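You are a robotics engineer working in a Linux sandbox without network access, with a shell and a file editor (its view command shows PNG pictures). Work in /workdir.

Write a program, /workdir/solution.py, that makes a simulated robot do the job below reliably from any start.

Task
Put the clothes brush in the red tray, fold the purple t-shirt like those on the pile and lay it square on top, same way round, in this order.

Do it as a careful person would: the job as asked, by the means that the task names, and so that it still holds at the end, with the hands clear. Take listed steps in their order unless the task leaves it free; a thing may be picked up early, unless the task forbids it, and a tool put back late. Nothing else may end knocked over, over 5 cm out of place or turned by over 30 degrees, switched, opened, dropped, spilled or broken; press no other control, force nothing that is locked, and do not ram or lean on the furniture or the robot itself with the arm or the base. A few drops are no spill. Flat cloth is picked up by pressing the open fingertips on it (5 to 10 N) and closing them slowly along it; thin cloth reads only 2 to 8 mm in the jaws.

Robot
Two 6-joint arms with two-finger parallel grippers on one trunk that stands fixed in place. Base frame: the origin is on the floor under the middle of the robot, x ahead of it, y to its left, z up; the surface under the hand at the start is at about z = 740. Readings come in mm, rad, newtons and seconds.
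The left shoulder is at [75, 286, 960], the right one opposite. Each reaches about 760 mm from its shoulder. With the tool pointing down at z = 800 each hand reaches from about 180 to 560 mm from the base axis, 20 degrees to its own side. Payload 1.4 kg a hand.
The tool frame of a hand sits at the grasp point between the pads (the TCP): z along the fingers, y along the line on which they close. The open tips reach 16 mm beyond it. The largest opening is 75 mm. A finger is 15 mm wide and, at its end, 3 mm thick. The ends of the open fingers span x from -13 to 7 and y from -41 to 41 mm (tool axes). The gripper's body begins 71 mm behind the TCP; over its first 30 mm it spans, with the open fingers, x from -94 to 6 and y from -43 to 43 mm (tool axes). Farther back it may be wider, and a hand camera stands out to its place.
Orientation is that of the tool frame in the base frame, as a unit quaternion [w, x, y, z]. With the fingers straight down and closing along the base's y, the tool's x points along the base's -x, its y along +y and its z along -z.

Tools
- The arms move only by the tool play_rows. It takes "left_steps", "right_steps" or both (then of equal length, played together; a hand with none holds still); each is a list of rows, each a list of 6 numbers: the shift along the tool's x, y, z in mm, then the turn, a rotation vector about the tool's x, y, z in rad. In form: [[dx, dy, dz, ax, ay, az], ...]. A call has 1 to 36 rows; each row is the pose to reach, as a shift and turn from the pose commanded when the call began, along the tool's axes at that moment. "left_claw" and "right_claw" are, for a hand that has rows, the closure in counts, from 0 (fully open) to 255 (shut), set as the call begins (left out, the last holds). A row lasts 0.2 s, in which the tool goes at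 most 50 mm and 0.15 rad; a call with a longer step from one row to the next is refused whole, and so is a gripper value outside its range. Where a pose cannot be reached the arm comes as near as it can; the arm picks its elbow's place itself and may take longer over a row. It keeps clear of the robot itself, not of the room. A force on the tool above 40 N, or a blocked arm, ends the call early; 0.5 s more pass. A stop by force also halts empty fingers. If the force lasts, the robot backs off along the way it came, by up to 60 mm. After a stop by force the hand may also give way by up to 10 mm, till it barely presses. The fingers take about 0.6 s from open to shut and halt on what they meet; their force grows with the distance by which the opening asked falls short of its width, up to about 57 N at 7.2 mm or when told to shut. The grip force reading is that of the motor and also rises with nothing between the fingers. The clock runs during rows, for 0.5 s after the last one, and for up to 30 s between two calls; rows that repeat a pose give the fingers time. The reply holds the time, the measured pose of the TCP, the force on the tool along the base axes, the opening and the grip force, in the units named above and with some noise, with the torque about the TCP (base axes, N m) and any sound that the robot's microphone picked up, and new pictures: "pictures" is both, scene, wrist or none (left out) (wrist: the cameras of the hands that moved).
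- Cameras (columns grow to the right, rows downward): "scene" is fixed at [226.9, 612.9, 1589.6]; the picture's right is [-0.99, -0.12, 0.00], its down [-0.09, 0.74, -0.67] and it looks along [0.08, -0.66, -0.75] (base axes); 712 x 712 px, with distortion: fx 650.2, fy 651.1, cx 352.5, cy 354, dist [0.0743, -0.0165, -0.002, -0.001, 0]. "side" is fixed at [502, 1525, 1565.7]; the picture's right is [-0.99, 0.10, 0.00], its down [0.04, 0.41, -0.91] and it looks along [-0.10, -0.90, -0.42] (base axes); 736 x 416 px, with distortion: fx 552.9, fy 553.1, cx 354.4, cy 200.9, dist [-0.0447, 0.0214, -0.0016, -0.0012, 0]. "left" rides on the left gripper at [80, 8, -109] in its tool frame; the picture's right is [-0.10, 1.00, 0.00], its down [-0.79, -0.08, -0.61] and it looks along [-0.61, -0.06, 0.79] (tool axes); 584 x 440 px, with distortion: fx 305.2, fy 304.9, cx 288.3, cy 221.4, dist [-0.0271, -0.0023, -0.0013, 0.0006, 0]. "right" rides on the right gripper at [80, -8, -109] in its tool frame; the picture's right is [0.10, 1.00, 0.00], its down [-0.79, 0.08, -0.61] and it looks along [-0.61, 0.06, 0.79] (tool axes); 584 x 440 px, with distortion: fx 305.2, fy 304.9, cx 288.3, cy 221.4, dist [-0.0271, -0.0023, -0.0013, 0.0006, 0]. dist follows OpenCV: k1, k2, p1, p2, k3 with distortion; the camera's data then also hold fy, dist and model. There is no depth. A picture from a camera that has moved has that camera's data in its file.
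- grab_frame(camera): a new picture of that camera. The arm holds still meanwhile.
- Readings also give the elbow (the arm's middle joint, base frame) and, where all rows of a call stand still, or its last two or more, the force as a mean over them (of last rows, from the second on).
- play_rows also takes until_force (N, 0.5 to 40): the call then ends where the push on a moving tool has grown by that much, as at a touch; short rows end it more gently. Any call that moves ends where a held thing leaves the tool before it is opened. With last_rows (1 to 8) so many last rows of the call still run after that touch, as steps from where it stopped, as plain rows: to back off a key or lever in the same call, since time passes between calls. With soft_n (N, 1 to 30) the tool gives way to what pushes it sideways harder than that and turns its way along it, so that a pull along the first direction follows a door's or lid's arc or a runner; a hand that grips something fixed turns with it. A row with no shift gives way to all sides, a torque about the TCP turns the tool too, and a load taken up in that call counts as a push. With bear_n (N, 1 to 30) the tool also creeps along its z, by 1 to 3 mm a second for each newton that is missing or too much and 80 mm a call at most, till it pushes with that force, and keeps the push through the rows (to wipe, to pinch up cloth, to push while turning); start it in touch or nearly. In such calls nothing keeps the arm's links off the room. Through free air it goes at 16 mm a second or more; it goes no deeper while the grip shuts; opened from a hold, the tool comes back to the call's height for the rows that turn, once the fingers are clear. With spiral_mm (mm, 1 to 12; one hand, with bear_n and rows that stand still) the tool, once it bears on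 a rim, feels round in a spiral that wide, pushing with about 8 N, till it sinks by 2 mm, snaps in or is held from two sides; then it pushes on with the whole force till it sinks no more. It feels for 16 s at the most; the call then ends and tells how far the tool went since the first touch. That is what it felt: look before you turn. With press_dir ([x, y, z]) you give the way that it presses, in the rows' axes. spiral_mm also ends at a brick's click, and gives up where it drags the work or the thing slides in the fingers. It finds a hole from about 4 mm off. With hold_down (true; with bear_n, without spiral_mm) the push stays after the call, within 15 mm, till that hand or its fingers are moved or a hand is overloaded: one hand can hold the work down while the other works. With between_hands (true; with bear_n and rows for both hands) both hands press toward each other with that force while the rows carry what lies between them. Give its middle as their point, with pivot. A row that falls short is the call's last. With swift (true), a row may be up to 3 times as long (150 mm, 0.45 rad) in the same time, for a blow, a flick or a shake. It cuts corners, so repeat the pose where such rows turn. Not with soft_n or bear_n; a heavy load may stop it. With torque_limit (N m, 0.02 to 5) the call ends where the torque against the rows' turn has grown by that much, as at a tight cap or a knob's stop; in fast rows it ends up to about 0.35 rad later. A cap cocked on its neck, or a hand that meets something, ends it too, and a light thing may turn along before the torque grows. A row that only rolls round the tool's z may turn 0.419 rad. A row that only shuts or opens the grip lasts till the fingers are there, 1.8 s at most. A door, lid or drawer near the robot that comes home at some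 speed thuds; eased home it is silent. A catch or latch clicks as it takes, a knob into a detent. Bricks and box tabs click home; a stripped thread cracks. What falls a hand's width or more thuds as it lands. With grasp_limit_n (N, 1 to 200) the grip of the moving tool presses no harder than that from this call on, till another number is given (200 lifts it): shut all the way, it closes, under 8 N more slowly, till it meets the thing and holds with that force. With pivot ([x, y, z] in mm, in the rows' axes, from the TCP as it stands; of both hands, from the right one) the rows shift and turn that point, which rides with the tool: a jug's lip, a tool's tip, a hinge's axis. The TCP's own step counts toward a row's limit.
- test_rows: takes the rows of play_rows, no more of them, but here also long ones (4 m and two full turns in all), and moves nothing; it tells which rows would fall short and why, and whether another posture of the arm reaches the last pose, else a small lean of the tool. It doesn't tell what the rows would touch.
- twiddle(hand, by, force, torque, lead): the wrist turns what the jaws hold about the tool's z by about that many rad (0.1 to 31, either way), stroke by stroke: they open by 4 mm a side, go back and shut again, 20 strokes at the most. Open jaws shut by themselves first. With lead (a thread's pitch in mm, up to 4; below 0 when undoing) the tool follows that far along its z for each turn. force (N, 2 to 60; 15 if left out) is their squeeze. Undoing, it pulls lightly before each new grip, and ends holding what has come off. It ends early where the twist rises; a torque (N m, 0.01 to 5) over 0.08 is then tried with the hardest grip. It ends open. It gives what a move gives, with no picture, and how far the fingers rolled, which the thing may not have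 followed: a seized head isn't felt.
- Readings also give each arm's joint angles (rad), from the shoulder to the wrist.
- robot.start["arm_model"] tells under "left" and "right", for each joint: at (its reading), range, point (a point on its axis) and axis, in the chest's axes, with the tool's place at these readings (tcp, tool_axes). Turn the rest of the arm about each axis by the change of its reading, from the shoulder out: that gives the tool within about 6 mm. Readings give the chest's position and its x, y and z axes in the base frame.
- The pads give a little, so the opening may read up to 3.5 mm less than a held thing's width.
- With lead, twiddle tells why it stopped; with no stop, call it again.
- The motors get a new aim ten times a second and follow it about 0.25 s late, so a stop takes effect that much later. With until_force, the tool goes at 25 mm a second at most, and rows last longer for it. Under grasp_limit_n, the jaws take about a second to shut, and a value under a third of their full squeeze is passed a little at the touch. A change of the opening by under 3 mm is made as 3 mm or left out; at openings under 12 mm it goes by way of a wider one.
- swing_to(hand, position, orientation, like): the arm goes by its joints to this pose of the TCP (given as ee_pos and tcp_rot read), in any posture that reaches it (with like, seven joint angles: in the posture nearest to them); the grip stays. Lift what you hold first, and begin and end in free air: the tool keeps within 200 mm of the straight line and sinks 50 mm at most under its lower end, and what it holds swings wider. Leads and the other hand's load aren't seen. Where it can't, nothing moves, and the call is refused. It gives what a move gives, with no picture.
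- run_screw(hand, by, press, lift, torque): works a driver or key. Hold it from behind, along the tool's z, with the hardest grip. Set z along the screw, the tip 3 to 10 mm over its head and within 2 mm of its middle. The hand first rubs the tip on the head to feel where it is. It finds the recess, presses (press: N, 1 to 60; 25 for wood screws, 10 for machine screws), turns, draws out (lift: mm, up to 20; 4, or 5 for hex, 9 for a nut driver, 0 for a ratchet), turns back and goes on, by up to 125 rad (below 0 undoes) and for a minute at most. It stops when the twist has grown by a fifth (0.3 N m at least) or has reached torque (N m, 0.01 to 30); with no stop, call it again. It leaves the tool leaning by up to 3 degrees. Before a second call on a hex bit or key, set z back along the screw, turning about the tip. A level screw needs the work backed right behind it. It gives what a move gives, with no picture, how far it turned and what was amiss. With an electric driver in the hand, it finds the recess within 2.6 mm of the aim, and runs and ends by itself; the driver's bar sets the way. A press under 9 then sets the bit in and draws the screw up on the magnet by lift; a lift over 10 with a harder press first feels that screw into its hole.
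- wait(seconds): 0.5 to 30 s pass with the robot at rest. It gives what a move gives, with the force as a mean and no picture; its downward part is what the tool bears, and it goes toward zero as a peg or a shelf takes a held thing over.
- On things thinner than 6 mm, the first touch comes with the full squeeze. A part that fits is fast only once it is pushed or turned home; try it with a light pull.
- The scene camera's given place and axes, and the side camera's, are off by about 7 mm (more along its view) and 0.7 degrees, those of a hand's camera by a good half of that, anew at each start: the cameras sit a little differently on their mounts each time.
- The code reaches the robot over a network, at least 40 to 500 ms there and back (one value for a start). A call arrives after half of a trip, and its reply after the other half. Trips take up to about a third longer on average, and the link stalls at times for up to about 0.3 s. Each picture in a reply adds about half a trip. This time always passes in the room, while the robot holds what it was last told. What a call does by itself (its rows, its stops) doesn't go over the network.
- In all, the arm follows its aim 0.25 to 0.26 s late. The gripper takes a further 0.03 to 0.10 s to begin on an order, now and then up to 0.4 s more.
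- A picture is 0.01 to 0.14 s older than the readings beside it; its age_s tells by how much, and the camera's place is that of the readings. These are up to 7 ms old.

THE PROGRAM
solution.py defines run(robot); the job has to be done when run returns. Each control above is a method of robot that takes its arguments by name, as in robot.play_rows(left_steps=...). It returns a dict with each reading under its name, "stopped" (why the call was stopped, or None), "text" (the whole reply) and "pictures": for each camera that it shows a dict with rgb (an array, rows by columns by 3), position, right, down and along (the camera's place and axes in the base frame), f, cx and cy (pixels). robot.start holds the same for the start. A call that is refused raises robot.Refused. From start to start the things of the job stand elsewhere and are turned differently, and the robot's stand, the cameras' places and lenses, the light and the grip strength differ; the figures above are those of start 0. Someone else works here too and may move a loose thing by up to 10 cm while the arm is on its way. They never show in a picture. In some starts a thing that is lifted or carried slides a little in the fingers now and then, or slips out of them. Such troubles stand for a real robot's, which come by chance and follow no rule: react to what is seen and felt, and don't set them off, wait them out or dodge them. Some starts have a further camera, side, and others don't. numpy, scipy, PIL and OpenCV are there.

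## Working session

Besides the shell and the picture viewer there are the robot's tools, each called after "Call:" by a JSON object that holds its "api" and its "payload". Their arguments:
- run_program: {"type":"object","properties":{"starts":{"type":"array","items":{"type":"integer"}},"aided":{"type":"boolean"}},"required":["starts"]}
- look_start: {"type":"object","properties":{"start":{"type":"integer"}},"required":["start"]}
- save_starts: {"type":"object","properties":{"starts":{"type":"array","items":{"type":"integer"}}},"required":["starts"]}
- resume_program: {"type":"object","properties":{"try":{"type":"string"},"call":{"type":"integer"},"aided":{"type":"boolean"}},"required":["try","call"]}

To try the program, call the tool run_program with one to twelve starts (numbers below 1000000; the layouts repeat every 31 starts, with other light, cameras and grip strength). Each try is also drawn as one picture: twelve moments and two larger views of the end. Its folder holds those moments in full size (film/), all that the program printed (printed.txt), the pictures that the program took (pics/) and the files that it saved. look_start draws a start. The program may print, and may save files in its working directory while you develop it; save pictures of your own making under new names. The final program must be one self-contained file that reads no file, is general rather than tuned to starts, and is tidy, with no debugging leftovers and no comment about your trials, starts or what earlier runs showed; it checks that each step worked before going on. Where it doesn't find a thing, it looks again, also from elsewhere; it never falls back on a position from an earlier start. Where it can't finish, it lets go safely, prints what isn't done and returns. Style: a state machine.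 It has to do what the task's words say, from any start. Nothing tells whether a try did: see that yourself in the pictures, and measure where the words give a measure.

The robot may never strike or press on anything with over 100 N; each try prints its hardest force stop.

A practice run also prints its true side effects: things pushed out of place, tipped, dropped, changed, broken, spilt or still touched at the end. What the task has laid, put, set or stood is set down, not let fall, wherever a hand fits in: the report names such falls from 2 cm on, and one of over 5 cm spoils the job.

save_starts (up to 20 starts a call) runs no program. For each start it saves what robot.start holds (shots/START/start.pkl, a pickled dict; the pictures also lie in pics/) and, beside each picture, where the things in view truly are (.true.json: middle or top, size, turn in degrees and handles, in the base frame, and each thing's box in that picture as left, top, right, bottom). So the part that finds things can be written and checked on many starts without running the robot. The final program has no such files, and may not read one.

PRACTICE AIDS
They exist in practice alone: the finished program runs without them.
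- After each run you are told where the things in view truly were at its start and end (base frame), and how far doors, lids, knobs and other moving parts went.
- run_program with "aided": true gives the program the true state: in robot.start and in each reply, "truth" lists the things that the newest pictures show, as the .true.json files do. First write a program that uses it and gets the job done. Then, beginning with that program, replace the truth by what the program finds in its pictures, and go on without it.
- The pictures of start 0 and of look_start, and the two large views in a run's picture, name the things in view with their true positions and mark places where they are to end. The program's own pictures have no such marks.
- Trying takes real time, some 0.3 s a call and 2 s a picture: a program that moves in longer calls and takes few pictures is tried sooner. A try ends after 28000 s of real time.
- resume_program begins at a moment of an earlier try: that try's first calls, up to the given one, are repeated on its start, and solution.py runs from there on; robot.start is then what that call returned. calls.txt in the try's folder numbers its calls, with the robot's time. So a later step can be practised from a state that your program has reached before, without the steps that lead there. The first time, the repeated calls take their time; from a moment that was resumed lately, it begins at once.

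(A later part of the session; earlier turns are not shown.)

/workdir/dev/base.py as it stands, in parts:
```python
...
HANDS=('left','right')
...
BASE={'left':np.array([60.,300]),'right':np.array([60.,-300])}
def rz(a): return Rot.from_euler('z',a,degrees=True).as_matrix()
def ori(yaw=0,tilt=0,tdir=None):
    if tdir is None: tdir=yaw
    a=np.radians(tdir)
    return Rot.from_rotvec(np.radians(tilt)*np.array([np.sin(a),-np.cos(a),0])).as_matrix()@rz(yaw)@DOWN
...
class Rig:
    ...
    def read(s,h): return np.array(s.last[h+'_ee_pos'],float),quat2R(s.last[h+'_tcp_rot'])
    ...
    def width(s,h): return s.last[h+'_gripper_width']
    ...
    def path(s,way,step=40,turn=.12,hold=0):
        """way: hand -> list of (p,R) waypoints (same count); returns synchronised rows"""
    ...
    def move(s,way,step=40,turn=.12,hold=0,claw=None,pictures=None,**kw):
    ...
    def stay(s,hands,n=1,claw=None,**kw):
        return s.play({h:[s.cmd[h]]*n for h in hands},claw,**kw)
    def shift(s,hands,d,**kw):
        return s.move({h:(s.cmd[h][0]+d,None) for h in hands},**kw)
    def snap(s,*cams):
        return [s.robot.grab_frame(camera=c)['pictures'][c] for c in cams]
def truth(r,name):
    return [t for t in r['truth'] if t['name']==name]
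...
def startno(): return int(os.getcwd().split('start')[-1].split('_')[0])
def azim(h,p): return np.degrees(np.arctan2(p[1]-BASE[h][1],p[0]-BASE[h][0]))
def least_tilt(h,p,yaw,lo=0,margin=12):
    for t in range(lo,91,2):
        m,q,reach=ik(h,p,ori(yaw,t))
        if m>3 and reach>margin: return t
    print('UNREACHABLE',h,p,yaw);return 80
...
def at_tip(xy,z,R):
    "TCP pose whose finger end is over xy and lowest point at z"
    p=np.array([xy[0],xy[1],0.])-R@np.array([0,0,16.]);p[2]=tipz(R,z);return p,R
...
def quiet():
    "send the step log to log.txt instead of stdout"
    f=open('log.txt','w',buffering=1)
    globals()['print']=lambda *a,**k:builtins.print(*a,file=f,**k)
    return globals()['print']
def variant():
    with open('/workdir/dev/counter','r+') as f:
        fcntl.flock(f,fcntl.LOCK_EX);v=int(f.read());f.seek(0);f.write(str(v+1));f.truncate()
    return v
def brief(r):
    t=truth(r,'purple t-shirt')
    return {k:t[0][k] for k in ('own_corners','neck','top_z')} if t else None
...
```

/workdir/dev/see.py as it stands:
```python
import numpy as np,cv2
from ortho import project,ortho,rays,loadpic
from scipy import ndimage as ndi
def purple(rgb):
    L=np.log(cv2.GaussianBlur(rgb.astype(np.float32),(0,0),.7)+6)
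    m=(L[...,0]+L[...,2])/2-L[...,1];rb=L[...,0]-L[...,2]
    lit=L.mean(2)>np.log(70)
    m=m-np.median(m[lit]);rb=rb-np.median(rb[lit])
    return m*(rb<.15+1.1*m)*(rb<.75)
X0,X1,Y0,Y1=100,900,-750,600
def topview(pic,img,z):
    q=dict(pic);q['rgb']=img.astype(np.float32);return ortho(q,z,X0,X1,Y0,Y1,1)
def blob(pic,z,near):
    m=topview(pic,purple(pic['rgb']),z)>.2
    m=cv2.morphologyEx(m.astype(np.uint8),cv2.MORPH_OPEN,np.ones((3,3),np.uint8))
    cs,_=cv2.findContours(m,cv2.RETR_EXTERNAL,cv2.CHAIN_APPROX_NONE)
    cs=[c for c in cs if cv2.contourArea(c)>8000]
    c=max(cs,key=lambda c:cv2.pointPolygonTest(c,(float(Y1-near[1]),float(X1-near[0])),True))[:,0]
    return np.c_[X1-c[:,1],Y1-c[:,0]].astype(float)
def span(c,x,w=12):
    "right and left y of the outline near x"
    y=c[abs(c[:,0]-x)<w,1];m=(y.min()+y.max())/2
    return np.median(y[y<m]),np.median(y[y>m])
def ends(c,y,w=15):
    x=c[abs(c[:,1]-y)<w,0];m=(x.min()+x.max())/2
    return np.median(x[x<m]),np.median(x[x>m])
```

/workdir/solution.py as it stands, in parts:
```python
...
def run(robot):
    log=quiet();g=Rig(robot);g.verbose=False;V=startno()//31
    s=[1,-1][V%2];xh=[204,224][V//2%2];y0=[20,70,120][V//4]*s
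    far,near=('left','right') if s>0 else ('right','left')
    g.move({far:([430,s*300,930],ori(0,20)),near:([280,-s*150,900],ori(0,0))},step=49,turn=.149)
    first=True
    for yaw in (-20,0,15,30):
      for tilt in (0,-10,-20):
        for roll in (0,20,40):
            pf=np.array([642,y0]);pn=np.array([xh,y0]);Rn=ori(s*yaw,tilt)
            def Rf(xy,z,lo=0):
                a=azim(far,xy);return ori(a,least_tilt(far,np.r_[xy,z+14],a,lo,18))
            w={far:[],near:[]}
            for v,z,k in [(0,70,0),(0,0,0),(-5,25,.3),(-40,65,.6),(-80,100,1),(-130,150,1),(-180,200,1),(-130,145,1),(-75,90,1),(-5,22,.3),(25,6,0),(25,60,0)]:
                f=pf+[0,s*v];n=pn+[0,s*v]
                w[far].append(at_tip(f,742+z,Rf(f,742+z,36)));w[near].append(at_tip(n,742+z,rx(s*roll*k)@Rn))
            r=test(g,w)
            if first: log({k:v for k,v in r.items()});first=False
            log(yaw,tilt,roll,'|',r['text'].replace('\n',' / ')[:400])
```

```bash
cd /workdir; head -c 1500 runs/011_start124/log.txt; echo; echo; cut -c1-260 runs/011_start155/log.txt | tail -36
```

```text
{'stopped': None, 'text': 'every row is in reach', 'every row is in reach': '', 'pictures': {}}
-20 0 0 | every row is in reach
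-20 0 20 | every row is in reach
-20 0 40 | every row is in reach
-20 -10 0 | every row is in reach
-20 -10 20 | every row is in reach
-20 -10 40 | every row is in reach
-20 -20 0 | every row is in reach
-20 -20 20 | every row is in reach
-20 -20 40 | every row is in reach
0 0 0 | every row is in reach
0 0 20 | every row is in reach
0 0 40 | every row is in reach
0 -10 0 | every row is in reach
0 -10 20 | every row is in reach
0 -10 40 | every row is in reach
0 -20 0 | every row is in reach
0 -20 20 | every row is in reach
0 -20 40 | every row is in reach
15 0 0 | every row is in reach
15 0 20 | every row is in reach
15 0 40 | every row is in reach
15 -10 0 | right hand would fall short: row 12 (row 12: the arm would meet the other arm; short by 15.0 mm and 0.0 rad; another posture of the arm reaches the last pose)
15 -10 20 | right hand would fall short: row 12 (row 12: the arm would meet the other arm; short by 15.0 mm and 0.0 rad; another posture of the arm reaches the last pose)
15 -10 40 | right hand would fall short: row 12 (row 12: the arm would meet the other arm; short by 13.0 mm and 0.0 rad; another posture of the arm reaches the last pose)
15 -20 0 | right hand would fall short: row 12 (row 12: the arm would meet the other arm; short by 21.0 mm and 0.0 rad; another posture of the arm reaches the last pose)
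15 -20 20 | right hand would fall

-20 0 0 | every row is in reach
-20 0 20 | every row is in reach
-20 0 40 | every row is in reach
-20 -10 0 | every row is in reach
-20 -10 20 | every row is in reach
-20 -10 40 | every row is in reach
-20 -20 0 | every row is in reach
-20 -20 20 | every row is in reach
-20 -20 40 | every row is in reach
0 0 0 | every row is in reach
0 0 20 | every row is in reach
0 0 40 | every row is in reach
0 -10 0 | every row is in reach
0 -10 20 | every row is in reach
0 -10 40 | every row is in reach
0 -20 0 | every row is in reach
0 -20 20 | every row is in reach
0 -20 40 | every row is in reach
15 0 0 | every row is in reach
15 0 20 | every row is in reach
15 0 40 | every row is in reach
15 -10 0 | left hand would fall short: row 12 (row 12: the arm would meet the other arm; short by 19.0 mm and 0.0 rad; another posture of the arm reaches the last pose)
15 -10 20 | left hand would fall short: row 12 (row 12: the arm would meet the other arm; short by 19.0 mm and 0.0 rad; another posture of the arm reaches the last pose)
15 -10 40 | left hand would fall short: row 12 (row 12: the arm would meet the other arm; short by 14.0 mm and 0.0 rad; another posture of the arm reaches the last pose)
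15 -20 0 | left hand would fall short: row 12 (row 12: the arm would meet the other arm; short by 20.0 mm and 0.0 rad; another posture of the arm reaches the last pose)
15 -20 20 | left hand would fall short: row 12 (row 12: the arm would meet the other arm; short by 20.0 mm and 0.0 rad; another posture of the arm reaches the last pose)
15 -20 40 | left hand would fall short: row 12 (row 12: the arm would meet the other arm; short by 19.0 mm and 0.0 rad; another posture of the arm reaches the last pose)
30 0 0 | left hand would fall short: row 12 (row 12: the arm would meet the other arm; short by 6.0 mm and 0.0 rad; another posture of the arm reaches the last pose)
30 0 20 | left hand would fall short: row 12 (row 12: the arm would meet the other arm; short by 5.0 mm and 0.0 rad; another posture of the arm reaches the last pose)
30 0 40 | left hand would fall short: row 12 (row 12: the arm would meet the other arm; short by 4.0 mm and 0.0 rad; another posture of the arm reaches the last pose)
30 -10 0 | left hand would fall short: row 12 (row 12: the arm would meet the other arm; short by 48.0 mm and 0.0 rad; another posture of the arm reaches the last pose) / right hand would fall short: row 1 (row 1: the arm would meet the other arm; short by 10.
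30 -10 20 | left hand would fall short: row 12 (row 12: the arm would meet the other arm; short by 48.0 mm and 0.0 rad; another posture of the arm reaches the last pose) / right hand would fall short: row 1 (row 1: the arm would meet the other arm; short by 10
30 -10 40 | left hand would fall short: row 12 (row 12: the arm would meet the other arm; short by 48.0 mm and 0.0 rad; another posture of the arm reaches the last pose) / right hand would fall short: row 1 (row 1: the arm would meet the other arm; short by 10
30 -20 0 | left hand would fall short: row 3, 4, 5, 6, 7, 9, 10, 11, 12 (row 3: the arm would meet the other arm; short by 3.0 mm and 0.0 rad; no clear posture reaches the last pose from here; it does with the tool turned by [-0.209, 0.122, 0.087] rad about th
30 -20 20 | left hand would fall short: row 12 (row 12: the arm would meet the other arm; short by 48.0 mm and 0.0 rad; no clear posture reaches the last pose from here; it does with the tool turned by [-0.209, 0.122, 0.087] rad about the base axes)
30 -20 40 | left hand would fall short: row 12 (row 12: the arm would meet the other arm; short by 49.0 mm and 0.0 rad; no clear posture reaches the last pose from here; it does with the tool turned by [-0.209, 0.122, 0.087] rad about the base axes)
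```

```bash
cd /workdir; sed -i "s/for yaw in (-20,0,15,30):/for yaw in (-40,-25,-10,0,10):/; s/for tilt in (0,-10,-20):/for tilt in (8,0,-8,-16):/; s/for roll in (0,20,40):/for roll in (0,25):/; s/xh=\[204,224\]\[V\/\/2%2\];y0=\[20,70,120\]\[V\/\/4\]\*s/xh=[204,250][V%2];y0=[70,115,165][V\/\/2];s=1/" solution.py; grep -n "xh=" solution.py
```

```text
7:    s=[1,-1][V%2];xh=[204,250][V%2];y0=[70,115,165][V//2];s=1
```

Call:
{"api": "run_program", "payload": {"starts": [0,31,62,93,124], "aided": true}}

```text
start 0: the program ran to its end; ended at 13 s after 41 calls; force stops 0; side effects: none; picture: runs/012_start0/film.png
truly, at the start (base frame, mm): clothes brush middle [711.0, -438.0, 757.0], turned -27.0 degrees; red tray top [315.0, 295.0, 744.0], turned -90.0 degrees; purple t-shirt middle [444.0, -40.0, 742.0], its own corners (two of the hem, then the upper outer ends) [[184.0, 142.0, 742.0], [184.0, -222.0, 743.0], [571.0, -315.0, 743.0], [571.0, 234.0, 743.0]], the middle of its top edge [668.0, -40.0, 742.0], 100% lying open; folded purple t-shirt middle [428.0, -477.0, 771.0], turned -96.0 degrees; folded purple t-shirt middle [425.0, -478.0, 750.0], turned -99.0 degrees; red tray middle [315.0, 295.0, 754.0], turned -90.0 degrees
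truly, at the end (base frame, mm): clothes brush middle [711.0, -438.0, 757.0], turned -27.0 degrees; red tray top [315.0, 295.0, 744.0], turned -90.0 degrees; purple t-shirt middle [444.0, -40.0, 742.0], its own corners (two of the hem, then the upper outer ends) [[184.0, 142.0, 742.0], [184.0, -222.0, 743.0], [571.0, -315.0, 743.0], [571.0, 234.0, 743.0]], the middle of its top edge [668.0, -40.0, 742.0], 100% lying open; red tray middle [315.0, 295.0, 754.0], turned -90.0 degrees; folded purple t-shirt middle [428.0, -477.0, 771.0], turned -96.0 degrees; folded purple t-shirt middle [425.0, -478.0, 750.0], turned -99.0 degrees

start 31: the program ran to its end; ended at 20 s after 41 calls; force stops 0; side effects: none; picture: runs/012_start31/film.png
truly, at the start (base frame, mm): clothes brush middle [711.0, -438.0, 757.0], turned -27.0 degrees; red tray top [315.0, 295.0, 744.0], turned -90.0 degrees; purple t-shirt middle [444.0, -40.0, 742.0], its own corners (two of the hem, then the upper outer ends) [[184.0, 142.0, 742.0], [184.0, -222.0, 743.0], [571.0, -315.0, 743.0], [571.0, 234.0, 743.0]], the middle of its top edge [668.0, -40.0, 742.0], 100% lying open; folded purple t-shirt middle [428.0, -477.0, 771.0], turned -96.0 degrees; folded purple t-shirt middle [425.0, -478.0, 750.0], turned -99.0 degrees; red tray middle [315.0, 295.0, 754.0], turned -90.0 degrees
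truly, at the end (base frame, mm): clothes brush middle [711.0, -438.0, 757.0], turned -27.0 degrees; red tray top [315.0, 295.0, 744.0], turned -90.0 degrees; purple t-shirt middle [444.0, -40.0, 742.0], its own corners (two of the hem, then the upper outer ends) [[184.0, 142.0, 742.0], [184.0, -222.0, 743.0], [571.0, -315.0, 743.0], [571.0, 234.0, 743.0]], the middle of its top edge [668.0, -40.0, 742.0], 100% lying open; red tray middle [315.0, 295.0, 754.0], turned -90.0 degrees; folded purple t-shirt middle [428.0, -477.0, 771.0], turned -96.0 degrees; folded purple t-shirt middle [425.0, -478.0, 750.0], turned -99.0 degrees

start 62: the program ran to its end; ended at 16 s after 41 calls; force stops 0; side effects: none; picture: runs/012_start62/film.png
truly, at the start (base frame, mm): clothes brush middle [711.0, -438.0, 757.0], turned -27.0 degrees; red tray top [315.0, 295.0, 744.0], turned -90.0 degrees; purple t-shirt middle [444.0, -40.0, 742.0], its own corners (two of the hem, then the upper outer ends) [[184.0, 142.0, 742.0], [184.0, -222.0, 743.0], [571.0, -315.0, 743.0], [571.0, 234.0, 743.0]], the middle of its top edge [668.0, -40.0, 742.0], 100% lying open; folded purple t-shirt middle [428.0, -477.0, 771.0], turned -96.0 degrees; folded purple t-shirt middle [425.0, -478.0, 750.0], turned -99.0 degrees; red tray middle [315.0, 295.0, 754.0], turned -90.0 degrees
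truly, at the end (base frame, mm): clothes brush middle [711.0, -438.0, 757.0], turned -27.0 degrees; red tray top [315.0, 295.0, 744.0], turned -90.0 degrees; purple t-shirt middle [444.0, -40.0, 742.0], its own corners (two of the hem, then the upper outer ends) [[184.0, 142.0, 742.0], [184.0, -222.0, 743.0], [571.0, -315.0, 743.0], [571.0, 234.0, 743.0]], the middle of its top edge [668.0, -40.0, 742.0], 100% lying open; red tray middle [315.0, 295.0, 754.0], turned -90.0 degrees; folded purple t-shirt middle [428.0, -477.0, 771.0], turned -96.0 degrees; folded purple t-shirt middle [425.0, -478.0, 750.0], turned -99.0 degrees

start 93: the program ran to its end; ended at 5 s after 41 calls; force stops 0; side effects: none; picture: runs/012_start93/film.png
truly, at the start (base frame, mm): clothes brush middle [711.0, -438.0, 757.0], turned -27.0 degrees; red tray top [315.0, 295.0, 744.0], turned -90.0 degrees; purple t-shirt middle [444.0, -40.0, 742.0], its own corners (two of the hem, then the upper outer ends) [[184.0, 142.0, 742.0], [184.0, -222.0, 743.0], [571.0, -315.0, 743.0], [571.0, 234.0, 743.0]], the middle of its top edge [668.0, -40.0, 742.0], 100% lying open; folded purple t-shirt middle [428.0, -477.0, 771.0], turned -96.0 degrees; folded purple t-shirt middle [425.0, -478.0, 750.0], turned -99.0 degrees; red tray middle [315.0, 295.0, 754.0], turned -90.0 degrees
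truly, at the end (base frame, mm): clothes brush middle [711.0, -438.0, 757.0], turned -27.0 degrees; red tray top [315.0, 295.0, 744.0], turned -90.0 degrees; purple t-shirt middle [444.0, -40.0, 742.0], its own corners (two of the hem, then the upper outer ends) [[184.0, 142.0, 742.0], [184.0, -222.0, 743.0], [571.0, -315.0, 743.0], [571.0, 234.0, 743.0]], the middle of its top edge [668.0, -40.0, 742.0], 100% lying open; red tray middle [315.0, 295.0, 754.0], turned -90.0 degrees; folded purple t-shirt middle [428.0, -477.0, 771.0], turned -96.0 degrees; folded purple t-shirt middle [425.0, -478.0, 750.0], turned -99.0 degrees

start 124: the program ran to its end; ended at 12 s after 41 calls; force stops 0; side effects: none; picture: runs/012_start124/film.png
truly, at the start (base frame, mm): clothes brush middle [711.0, -438.0, 757.0], turned -27.0 degrees; red tray top [315.0, 295.0, 744.0], turned -90.0 degrees; purple t-shirt middle [444.0, -40.0, 742.0], its own corners (two of the hem, then the upper outer ends) [[184.0, 142.0, 742.0], [184.0, -222.0, 743.0], [571.0, -315.0, 743.0], [571.0, 234.0, 743.0]], the middle of its top edge [668.0, -40.0, 742.0], 100% lying open; red tray middle [315.0, 295.0, 754.0], turned -90.0 degrees; folded purple t-shirt middle [428.0, -477.0, 771.0], turned -96.0 degrees; folded purple t-shirt middle [425.0, -478.0, 750.0], turned -99.0 degrees
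truly, at the end (base frame, mm): clothes brush middle [711.0, -438.0, 757.0], turned -27.0 degrees; red tray top [315.0, 295.0, 744.0], turned -90.0 degrees; purple t-shirt middle [444.0, -40.0, 742.0], its own corners (two of the hem, then the upper outer ends) [[184.0, 142.0, 742.0], [184.0, -222.0, 743.0], [571.0, -315.0, 743.0], [571.0, 234.0, 743.0]], the middle of its top edge [668.0, -40.0, 742.0], 100% lying open; red tray middle [315.0, 295.0, 754.0], turned -90.0 degrees; folded purple t-shirt middle [428.0, -477.0, 771.0], turned -96.0 degrees; folded purple t-shirt middle [425.0, -478.0, 750.0], turned -99.0 degrees
```

```bash
cd /workdir; cat > dev/tab.py <<'EOF'
import sys,re
cols=[]
for f in sys.argv[1:]:
    c={}
    for l in open(f):
        if '|' not in l or l.startswith('{'):continue
        k,t=l.split('|',1)
        c[k]='ok' if 'every row' in t else ' '.join(f"{h[0]}:{rows.replace(' ','')}:{'B' if 'body' in w else 'A' if 'other arm' in w else w[:12]}{mm}" for h,rows,w,mm in re.findall(r'(left|right) hand would fall short: row ([\d, ]+) \(row \d+: ([^;]*); short by (\d+)',t))
    cols.append(c)
for k in cols[0]: print(k.ljust(12),'|'.join(c[k][:24].ljust(24) for c in cols))
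EOF
python dev/tab.py runs/012_start{0,31,62,93,124}/log.txt
```

```text
-40 8 0      r:1,2,3,4,10,11,12:B4   |r:2:B9                  |r:2,3,4,10,11,12:B70    |r:2:B7                  |l:2:A65 r:1,2,10,11,12:B
-40 8 25     r:1,2,3,4,5,10,11,12:B4 |r:2:B9                  |r:2,3,4,10,11,12:B70    |r:2:B7                  |l:2:A65 r:1,2,9,10,11,12
-40 0 0      r:2,3,4,10,11,12:B59    |ok                      |r:2,3,4,10,11,12:B54    |ok                      |l:2:A6 r:2,10,11,12:B64 
-40 0 25     r:2,3,4,10,11,12:B59    |ok                      |r:2,3,4,10,11,12:B54    |ok                      |l:2:A6 r:2,10,11,12:B64 
-40 -8 0     ok                      |ok                      |ok                      |ok                      |ok                      
-40 -8 25    ok                      |ok                      |ok                      |ok                      |ok                      
-40 -16 0    ok                      |ok                      |ok                      |ok                      |ok                      
-40 -16 25   ok                      |ok                      |ok                      |ok                      |ok                      
-25 8 0      r:2,3,10,11,12:B41      |r:2:B10                 |r:2,3,10,11,12:B30      |r:2:B9                  |l:2:A7 r:1,2,10,11,12:A1
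-25 8 25     r:2,3,4,10,11:B41       |r:2:B10                 |r:2,3,4,10,11:B30       |r:2:B9                  |l:2:A7 r:1,2,10,11,12:A1
-25 0 0      ok                      |ok                      |ok                      |ok                      |ok                      
-25 0 25     ok                      |ok                      |ok                      |ok                      |ok                      
-25 -8 0     ok                      |ok                      |ok                      |ok                      |ok                      
-25 -8 25    ok                      |ok                      |ok                      |ok                      |ok                      
-25 -16 0    ok                      |ok                      |ok                      |ok                      |ok                      
-25 -16 25   ok                      |ok                      |ok                      |ok                      |ok                      
-10 8 0      r:2:B9                  |r:2:B10                 |r:2:B10                 |r:2:B9                  |r:2,11,12:B10           
-10 8 25     r:2:B9                  |r:2:B10                 |r:2:B10                 |r:2:B9                  |r:2,11,12:B10           
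-10 0 0      ok                      |ok                      |ok                      |ok                      |r:12:A33                
-10 0 25     ok                      |ok                      |ok                      |ok                      |r:12:A31                
-10 -8 0     ok                      |ok                      |ok                      |ok                      |r:12:A15                
-10 -8 25    ok                      |ok                      |ok                      |ok                      |r:12:A14                
-10 -16 0    ok                      |ok                      |ok                      |ok                      |r:12:joint 4 at i18     
-10 -16 25   ok                      |ok                      |ok                      |ok                      |r:12:joint 4 at i14     
0 8 0        r:2:B9                  |r:2:B10                 |l:1:A6 r:2,12:B10       |r:2:B9                  |r:2,12:B10              
0 8 25       r:2:B9                  |r:2:B10                 |l:1:A6 r:2,12:B10       |r:2:B9                  |r:2,12:B10              
0 0 0        ok                      |ok                      |ok                      |l:1:A6 r:12:A7          |r:1,12:A6               
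0 0 25       ok                      |ok                      |ok                      |l:1:A6 r:12:A6          |r:1,12:A6               
0 -8 0       ok                      |r:12:A4                 |r:12:A3                 |l:1:A11 r:12:A6         |r:11,12:the arm can'4   
0 -8 25      ok                      |r:12:A4                 |ok                      |l:1:A11 r:12:A6         |r:11,12:the arm can'5   
0 -16 0      ok                      |ok                      |ok                      |r:12:joint 4 at i19     |l:1,9:A6 r:1,11,12:joint
0 -16 25     ok                      |ok                      |ok                      |r:12:joint 4 at i18     |l:1:A6 r:1,11,12:joint 4
10 8 0       r:2:B9                  |r:2:B10                 |l:1:A10 r:2,12:B10      |r:2:B9                  |l:1,2,5:A14 r:1,2,4,5,6,
10 8 25      r:2:B9                  |r:2:B10                 |l:1:A10 r:2,12:B10      |r:2:B9                  |l:1,2:A14 r:1,2,12:A12  
10 0 0       ok                      |r:12:A3                 |l:1:A5                  |l:1:A12 r:12:A24        |r:11,12:A16             
10 0 25      ok                      |r:12:A3                 |l:1:A5                  |l:1:A12 r:12:A24        |r:11,12:A5              
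10 -8 0      ok                      |r:12:A22                |r:1,12:A10              |l:1:A15 r:1,4,5,12:A10  |l:1,4,5,6:A11 r:1,3,4,9,
10 -8 25     ok                      |r:12:A20                |r:1,12:A10              |l:1:A15 r:1,12:A10      |l:1:A11 r:1,11,12:A13   
10 -16 0     r:12:A11                |r:12:A11                |r:12:A22                |l:1:A8 r:1,11,12:joint 4|l:1,2,4,5:A6 r:1,2,3,4,8
10 -16 25    r:12:A10                |r:12:A10                |r:12:A23                |l:1:A8 r:1,11,12:joint 4|l:1,2:A6 r:1,2,11,12:joi
```

```bash
cd /workdir; grep -B3 -m1 "robot's body" runs/010_start31/log.txt | cut -c1-170; grep -B12 -m1 "robot's body" runs/010_start31/log.txt | head -9| cut -c1-170;  grep -B3 "robot's body\|other arm" runs/010_start217/log.txt | cut -c1-170; grep -A2 -E "press|pinch" runs/010_start62/log.txt | cut -c1-150
```

```text
[11] pre t=32.9 real=4.7 stop=None
    right pos [ 289.6 -407.   938.7] err [-140.4 -137.     8.7] rot [  3.2   3.7 -31.4] F [-2.2  0.4 -0.4] w 45.9 0.1
    left pos [195.5 357.1 923.7] err [-74.5 227.1  23.7] rot [ 1.8 -5.8 45.9] F [ 1.   1.3 -0.4] w 45.4 0.0
    > left hand out of reach, approached as far as the arm can: row 6 (row 6: the arm would meet the robot's body; short by 26.0 mm and 0.087 rad)
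    left pos [633.4  79.1 768.3] err [ 0.2 -1.3  3.2] rot [-0.4 -0.4 -0.1] F [ 0.6 -0.3  0.2] w 45.4 0.0
    right pos [219.9  77.2 769.1] err [1.1 1.  4.2] rot [ 0.7 -0.2  0. ] F [ 0.7 -0.4  1.3] w 45.9 0.0
[9] away t=26.9 real=30.4 stop=None
    left pos [399.9 400.4 948. ] err [-0.1  0.4 -2. ] rot [-0.1  0.2 -0. ] F [2.3 0.1 0.1] w 45.4 0.0
    right pos [ 261.4 -249.5  930.2] err [1.4 0.5 0.2] rot [0.1 0.1 0.1] F [2.9 1.1 0.3] w 45.9 0.1
[10]  t=29.7 real=7.0 stop=None
    left pos [121.  568.8 947.7] err [ 1.  -1.2 -2.3] rot [ 0.3 -0.2  0.1] F [-0.4 -2.5 -0.3] w 45.4 0.2
    right pos [ 122.5 -568.6  949.6] err [ 2.5  1.4 -0.4] rot [0.  0.1 0.9] F [-0.4  3.9 -1.9] w 45.9 0.1
{'own_corners': [[190.0, 17.0, 742.0], [184.0, -178.0, 742.0], [567.0, -278.0, 744.0], [576.0, -66.0, 741.0]], 'neck': [664.0, -5.0, 742.0], 'top_z': 766.0}
[12] hover t=30.7 real=2.6 stop=None
    right pos [625.7 -90.4 835.7] err [-7.5 -8.1 64.6] rot [-0.2  0.4 -1.1] F [-9.  -3.8 -0.7] w 45.6 0.1
    left pos [220.8 -76.  829. ] err [ 2.   3.  58.1] rot [-0.1 -0.5 -0.1] F [-3.6  5.8 -0.3] w 46.0 0.1
    > right hand out of reach, approached as far as the arm can: row 7 (row 7: the arm would meet the other arm; short by 9.0 mm and 0.017 rad)
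--
[18] away t=44.2 real=16.0 stop=None
    right pos [633.4 -86.2 819.2] err [ 233.4  313.8 -130.8] rot [  0.2 -16.1  40.3] F [-0.7 -0.9 -2.3] w 45.6 0.1
    left pos [216.  -89.2 815.8] err [ -44.  -339.2 -114.2] rot [ -5.1  10.  -25.2] F [ 0.   1.4 -1.8] w 45.6 0.2
    > left hand out of reach, approached as far as the arm can: row 2 (row 2: the arm would meet the other arm; short by 6.0 mm and 0.0 rad)
[19]  t=46.0 real=8.2 stop=None
    left pos [178.1 153.5 869.5] err [  58.1 -416.5  -80.5] rot [ -9.7   9.7 -58.9] F [ 1.9 -2.2 -0.5] w 45.6 0.1
    right pos [ 431.  -280.5  876.4] err [311.  289.5 -73.6] rot [ -7.7 -16.2  53.6] F [3.9 0.3 0.2] w 45.6 0.1
    > left hand out of reach, approached as far as the arm can: row 6 (row 6: the arm would meet the robot's body; short by 16.0 mm and 0.035 rad)
[4] press t=11.1 real=30.1 stop=None
    left pos [639.6  55.8 756.8] err [ 7.1 -0.2 16. ] rot [-0.7 -1.8  0.4] F [-3.3  1.2  3.3] w 46.0 0.0
    right pos [210.5  54.2 764.8] err [ 3.7  2.2 23.9] rot [ 0.3 -0.4 -0.1] F [-0.3 -0.5  9.2] w 46.0 0.3
[5] pinch t=16.9 real=144.6 stop=None
    left pos [640.3  52.6 757.1] err [ 7.8 -3.4 16.3] rot [-1.3 -2.1 -0.2] F [-0.5 -0.1  3.1] w 3.3 35.4
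    right pos [211.8  51.9 763.8] err [ 5.  -0.1 22.9] rot [ 0.2 -0.2 -0.1] F [ 0.9 -2.   8.6] w 0.0 18.8
--
[13] press t=38.6 real=15.8 stop=None
    right pos [635.5 -87.6 755.4] err [ 2.3  0.7 14.3] rot [ 0.3 -1.  -0.2] F [-4.3 -2.1  3.7] w 45.3 0.1
    left pos [207.5 -87.7 759.2] err [ 0.7 -2.7 18.3] rot [-0.  -0.1  0.1] F [-0.6  1.   6.1] w 45.1 0.0
[14] pinch t=41.4 real=58.6 stop=None
    right pos [637.  -86.5 755.4] err [ 3.8  1.8 14.3] rot [ 0.6 -1.2 -0.1] F [-0.1 -0.4  2. ] w 2.8 36.2
    left pos [209.  -84.1 756.6] err [ 2.2  0.9 15.7] rot [ 0.1 -0.   0.3] F [1.1 2.1 4.6] w 0.0 21.0
```

```bash
cd /workdir; cat > dev/fold.py <<'EOF'
import base
from base import *
import see
S={'left':1,'right':-1}
rx=lambda a:Rot.from_euler('x',a,degrees=True).as_matrix()
ry=lambda a:Rot.from_euler('y',-a,degrees=True).as_matrix()
def log(*a): base.print(*a)
def arc(h,a,b,n):
    "poses from a to b going round the arm's base"
    def cyl(p,R):
        d=np.array(p[:2])-BASE[h];az=np.degrees(np.arctan2(d[1],d[0]))
        return np.array([az,np.hypot(*d),p[2]]),rz(-az)@R
    (c0,Q0),(c1,Q1)=cyl(*a),cyl(*b);w=Rot.from_matrix(Q0.T@Q1).as_rotvec();out=[]
    for k in np.arange(1,n+1)/n:
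        az,r,z=c0+(c1-c0)*k
        out.append((np.r_[BASE[h]+r*np.array([np.cos(np.radians(az)),np.sin(np.radians(az))]),z],rz(az)@Q0@Rot.from_rotvec(w*k).as_matrix()))
    return out
def travel(g,way,**kw):
    way={h:(w if isinstance(w,list) else [w]) for h,w in way.items()}
    out={h:[] for h in way};cur={h:g.cmd[h] for h in way}
    for i in range(len(next(iter(way.values())))):
        to={h:(np.array(w[i][0],float),cur[h][1] if w[i][1] is None else w[i][1]) for h,w in way.items()}
        for n in range(1,80):
            seg={h:arc(h,cur[h],to[h],n) for h in way}
            if all(np.linalg.norm(a[0]-b[0])<49.5 and Rot.from_matrix(a[1].T@b[1]).magnitude()<.149 for h in way for a,b in zip([cur[h]]+seg[h],seg[h])):break
        for h in way: out[h]+=seg[h]
        cur=to
    return g.move(out,step=50,turn=.15,**kw)
def parked(h): return ([110,S[h]*570,930],ori(S[h]*75,10))
def look(g,z,near,side=False):
    r=travel(g,{h:parked(h) for h in HANDS},pictures='scene',tag='park')
    if side:g.snap('side')
    log(brief(r))
    try: return see.blob(r['pictures']['scene'],z,near)+g.off
    except Exception as e: log('blob',e)
def pinch(g,spots,claw=100,z=742,depth=18,pictures=None,via=None):
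    way={h:([via[h]] if via else [])+[at_tip(xy,z+55,R),at_tip(xy,z+12,R)] for h,(xy,R) in spots.items()}
    travel(g,way,claw=claw,tag='hover')
    m0={h:np.array(g.last[h+'_moment']) for h in spots}
    g.move({h:at_tip(xy,z-depth,R) for h,(xy,R) in spots.items()},step=12,tag='press')
    log('   moments',{h:np.round(spots[h][1].T@(g.last[h+'_moment']-m0[h]),2) for h in spots})
    kw={'pictures':pictures} if pictures else {}
    g.stay(spots,1,claw=255,grasp_limit_n=40,tag='pinch',**kw)
    return all(g.width(h)>1 for h in spots)
def side(g,s,x0,y,b,P):
    far,near=('left','right') if s>0 else ('right','left')
    H=P['H'];pf=np.array([x0+P['uf'],y]);pn=np.array([x0+P['un'],y])
    def Rf(xy,z,lo=0):
        yaw=azim(far,xy)
        return ori(yaw,least_tilt(far,np.r_[xy,z+14],yaw,lo,18))
    Rn=ori(s*P['yaw'],-7)
    via={far:([480,s*300,900],ori(0,25)),near:([290,-s*120,880],ori(0,0))}
    for k in range(3):
        if pinch(g,{far:(pf,Rf(pf,742)),near:(pn,Rn)},100 if k==0 else 60,depth=18+6*k,via=via):break
        g.stay(HANDS,1,claw=100);via=None
    def way(pts):
        w={far:[],near:[]}
        for v,z in pts:
            f=pf+[0,s*v];n=pn+[0,s*v]
            w[far].append(at_tip(f,742+z,Rf(f,742+z,36)));w[near].append(at_tip(n,742+z,rx(s*min(20,z*.3))@Rn))
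        return w
    g.move(way([(-5,25),(-.4*H,.5*H),(-H+P['in'],H)]),step=35,hold=1,tag='up')
    g.move(way([(b-100,90),(b-30,22),(b,6)]),step=25,tag='down')
    g.stay(HANDS,1,claw=100,tag='open')
    travel(g,{far:[(g.cmd[far][0]+[0,0,60],None),([480,s*330,900],ori(0,25))],near:[(g.cmd[near][0]+[10,-s*20,50],None),([290,-s*120,880],ori(0,0))]},tag='away')
def tuck(g,x,yr,yl,inset,claw,depth,pts,z=746,pictures=None):
    "pinch across the strip at x and follow pts (dx,z)"
    sp={'left':(np.array([x,yl-inset]),ori(-90,25)),'right':(np.array([x,yr+inset]),ori(90,25))}
    pinch(g,sp,claw,z=z,depth=depth,pictures='wrist',via={h:([x+20,S[h]*170,870],sp[h][1]) for h in HANDS})
    def way(pts): return {h:[at_tip(xy+[u,0],742+z,R) for u,z in pts] for h,(xy,R) in sp.items()}
    g.move(way(pts[0]),step=30,hold=1,tag='up',pictures='both');g.snap('side')
    g.move(way(pts[1]),step=22,tag='down')
    g.stay(HANDS,1,claw=min(claw,100),tag='open')
    travel(g,{h:[(g.cmd[h][0]+[10,S[h]*15,60],None),([330,S[h]*220,880],ori(-S[h]*60,15))] for h in HANDS},tag='away')
def edge(g,spots,z=742,via=None):
    return pinch(g,{h:(np.array([x,y-s*5]),R) for h,(x,y,s,R) in spots.items()},30,z=z+3,depth=21,via=via,pictures='wrist')
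def slide(g,c,pile):
    H='right';lo,hi=np.percentile(c,2,axis=0),np.percentile(c,98,axis=0);mid=(lo+hi)/2
    xn,xf=see.ends(c,mid[1],70);x=(xn+xf)/2;yr,yl=see.span(c,x,60);log('packet',xn,xf,yr,yl)
    edge(g,{H:(x,yr+8,-1,ori(0))})
    a=pile['yaw']+90;R=ori(a);u=np.array([np.cos(np.radians(a)),np.sin(np.radians(a))]);v=np.array([-u[1],u[0]])
    p=np.array(pile['centre'][:2]);p0=g.read(H)[0];w=(yl-yr)/2-8
    pts=[((p0[0],p0[1]-8,785),ori(0)),((*(p+v*130),825),R),((*p,825),R),((*(p-v*(w-20)),805),R),((*(p-v*w),790),R)]
    g.move({H:[at_tip(q[:2],q[2],R) for q,R in pts]},step=25,tag='slide')
    g.stay([H],1,claw=60)
    g.shift([H],[0,0,70])
    travel(g,{H:(np.r_[p+u*20,1020],ori(a,35))},pictures='both');g.snap('side')
def begin(robot):
    quiet();g=Rig(robot)
    t=truth(robot.start,'purple t-shirt')[0]
    pile=max(truth(robot.start,'folded purple t-shirt'),key=lambda t:t['centre'][2])
    x0=t['own_corners'][0][0];yc=t['neck'][1]
    g.off=0;c=look(g,743,(x0+250,yc));g.off=np.array([x0+484-see.ends(c,yc,25)[1],yc-np.mean(see.span(c,x0+240,30))]);log('off',g.off)
    return g,x0,yc,pile
EOF
cat > solution.py <<'EOF'
import sys,os
sys.path.insert(0,'/workdir/dev')
from fold import *
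def run(robot):
    g,x0,yc,pile=begin(robot);V=startno()//31%12
    P=dict(H=190,uf=458,un=24,yaw=[-12,-22][V%2],v=104);P['in']=20;log(P)
    side(g,1,x0,yc+P['v'],25,P)
    t=look(g,745,(x0+250,yc));t=truth(g.last,'purple t-shirt')[0]
    side(g,-1,x0,t['own_corners'][1][1]+182-P['v'],10,P)
    c=look(g,748,(x0+250,yc));log('widths',[np.diff(see.span(c,x0+u))[0] for u in (90,160,245,350,440)])
    yr,yl=see.span(c,x0+250,60);log('edges',yr,yl)
    def stage(x,L,xe,inset,claw,depth,lead=None):
        "L: length that has to hang; xe: where the pinch ends"
        top=xe+L-10-x
        tuck(g,x,yr,yl,inset,claw,depth,[[(0,25),(top*.4,L*.55),(top+15,L+12)],[(top-10,L-15),(xe-x+25,38),(xe-x,16)]])
    def roll(x,L,xe,inset,claw,depth):
        tuck(g,x,yr,yl,inset,claw,depth,[[(-5,35),(-L*.4,L*.72),(-L+5,L+5)],[(xe-x+25,40),(xe-x,16)]],z=748)
    if V<4:
        stage(x0+247,247,270,*[(35,0,20),(45,0,32),(25,0,32),(20,100,18)][V])
    elif V<10:
        u1,inset,claw=[(125,20,100),(160,20,100),(105,38,0),(145,38,0),(145,20,130),(190,20,100)][V-4]
        xe=470-u1
        stage(x0+u1,u1,xe,inset,claw,18)
        look(g,750,(450,yc));t=truth(g.last,'purple t-shirt')[0]
        L=247-u1;x=t['neck'][0]-484+247
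        roll(x,L,x-2*L+5,inset,claw,18)
    else:
        claw,inset=[(100,20),(0,38)][V-10]
        stage(x0+95,95,375,inset,claw,18)
        for u,L in ((172,77),(247,75)):
            look(g,750,(450,yc));t=truth(g.last,'purple t-shirt')[0];x=t['neck'][0]-484+u
            roll(x,L,x-2*L+5,inset,claw,18)
    c=look(g,756,(380,yc),True)
    slide(g,c,pile);log(brief(g.last))
EOF
python -c "
import sys;sys.path.insert(0,'dev');import fold"
```

```text
(no output)
```

```bash
cd /workdir; python - <<'EOF'
s=open('solution.py').read()
s=s.replace('''    def roll(x,L,xe,inset,claw,depth):
        tuck(g,x,yr,yl,inset,claw,depth,[[(-5,35),(-L*.4,L*.72),(-L+5,L+5)],[(xe-x+25,40),(xe-x,16)]],z=748)
''','''    def roll(u,L,inset,claw):
        look(g,750,(450,yc));t=truth(g.last,'purple t-shirt')[0];x=t['neck'][0]-484+u
        hem=(t['own_corners'][0][0]+t['own_corners'][1][0])/2;xe=max(hem-u+18,222);top=xe+L-x;log('roll',x,hem,xe)
        tuck(g,x,yr,yl,inset,claw,18,[[(-3,35),(top*.4,L*.72),(top,L+3)],[(xe-x+25,40),(xe-x,16)]],z=747)
''')
s=s.replace('''        xe=470-u1
''','''        xe=485-u1
''').replace('''        look(g,750,(450,yc));t=truth(g.last,'purple t-shirt')[0]
        L=247-u1;x=t['neck'][0]-484+247
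        roll(x,L,x-2*L+5,inset,claw,18)
''','''        roll(247,247-u1,inset,claw)
''').replace('''            look(g,750,(450,yc));t=truth(g.last,'purple t-shirt')[0];x=t['neck'][0]-484+u
            roll(x,L,x-2*L+5,inset,claw,18)
''','''            roll(u,L,inset,claw)
''').replace('95,375','95,385')
open('solution.py','w').write(s)
EOF
tail -22 solution.py
cat > dev/logs.sh <<'EOF'
#!/bin/bash
for d in $(ls -d /workdir/runs/$1_start* | sort -t t -k3 -n); do echo "== ${d##*/} $(grep -A2 '\] pinch' $d/log.txt | grep -o ' w [0-9.]*' | tr -d '\nw')"; grep -E "^(${2:-widths|packet|roll}|UNRE|    >)" $d/log.txt | sed 's/np.float64//g; s/out of reach, approached as far as the arm can//' | cut -c1-150 | uniq| head -${3:-8}; done
EOF
chmod +x dev/logs.sh
```

```text
    def stage(x,L,xe,inset,claw,depth,lead=None):
        "L: length that has to hang; xe: where the pinch ends"
        top=xe+L-10-x
        tuck(g,x,yr,yl,inset,claw,depth,[[(0,25),(top*.4,L*.55),(top+15,L+12)],[(top-10,L-15),(xe-x+25,38),(xe-x,16)]])
    def roll(u,L,inset,claw):
        look(g,750,(450,yc));t=truth(g.last,'purple t-shirt')[0];x=t['neck'][0]-484+u
        hem=(t['own_corners'][0][0]+t['own_corners'][1][0])/2;xe=max(hem-u+18,222);top=xe+L-x;log('roll',x,hem,xe)
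        tuck(g,x,yr,yl,inset,claw,18,[[(-3,35),(top*.4,L*.72),(top,L+3)],[(xe-x+25,40),(xe-x,16)]],z=747)
    if V<4:
        stage(x0+247,247,270,*[(35,0,20),(45,0,32),(25,0,32),(20,100,18)][V])
    elif V<10:
        u1,inset,claw=[(125,20,100),(160,20,100),(105,38,0),(145,38,0),(145,20,130),(190,20,100)][V-4]
        xe=485-u1
        stage(x0+u1,u1,xe,inset,claw,18)
        roll(247,247-u1,inset,claw)
    else:
        claw,inset=[(100,20),(0,38)][V-10]
        stage(x0+95,95,385,inset,claw,18)
        for u,L in ((172,77),(247,75)):
            roll(u,L,inset,claw)
    c=look(g,756,(380,yc),True)
    slide(g,c,pile);log(brief(g.last))
```

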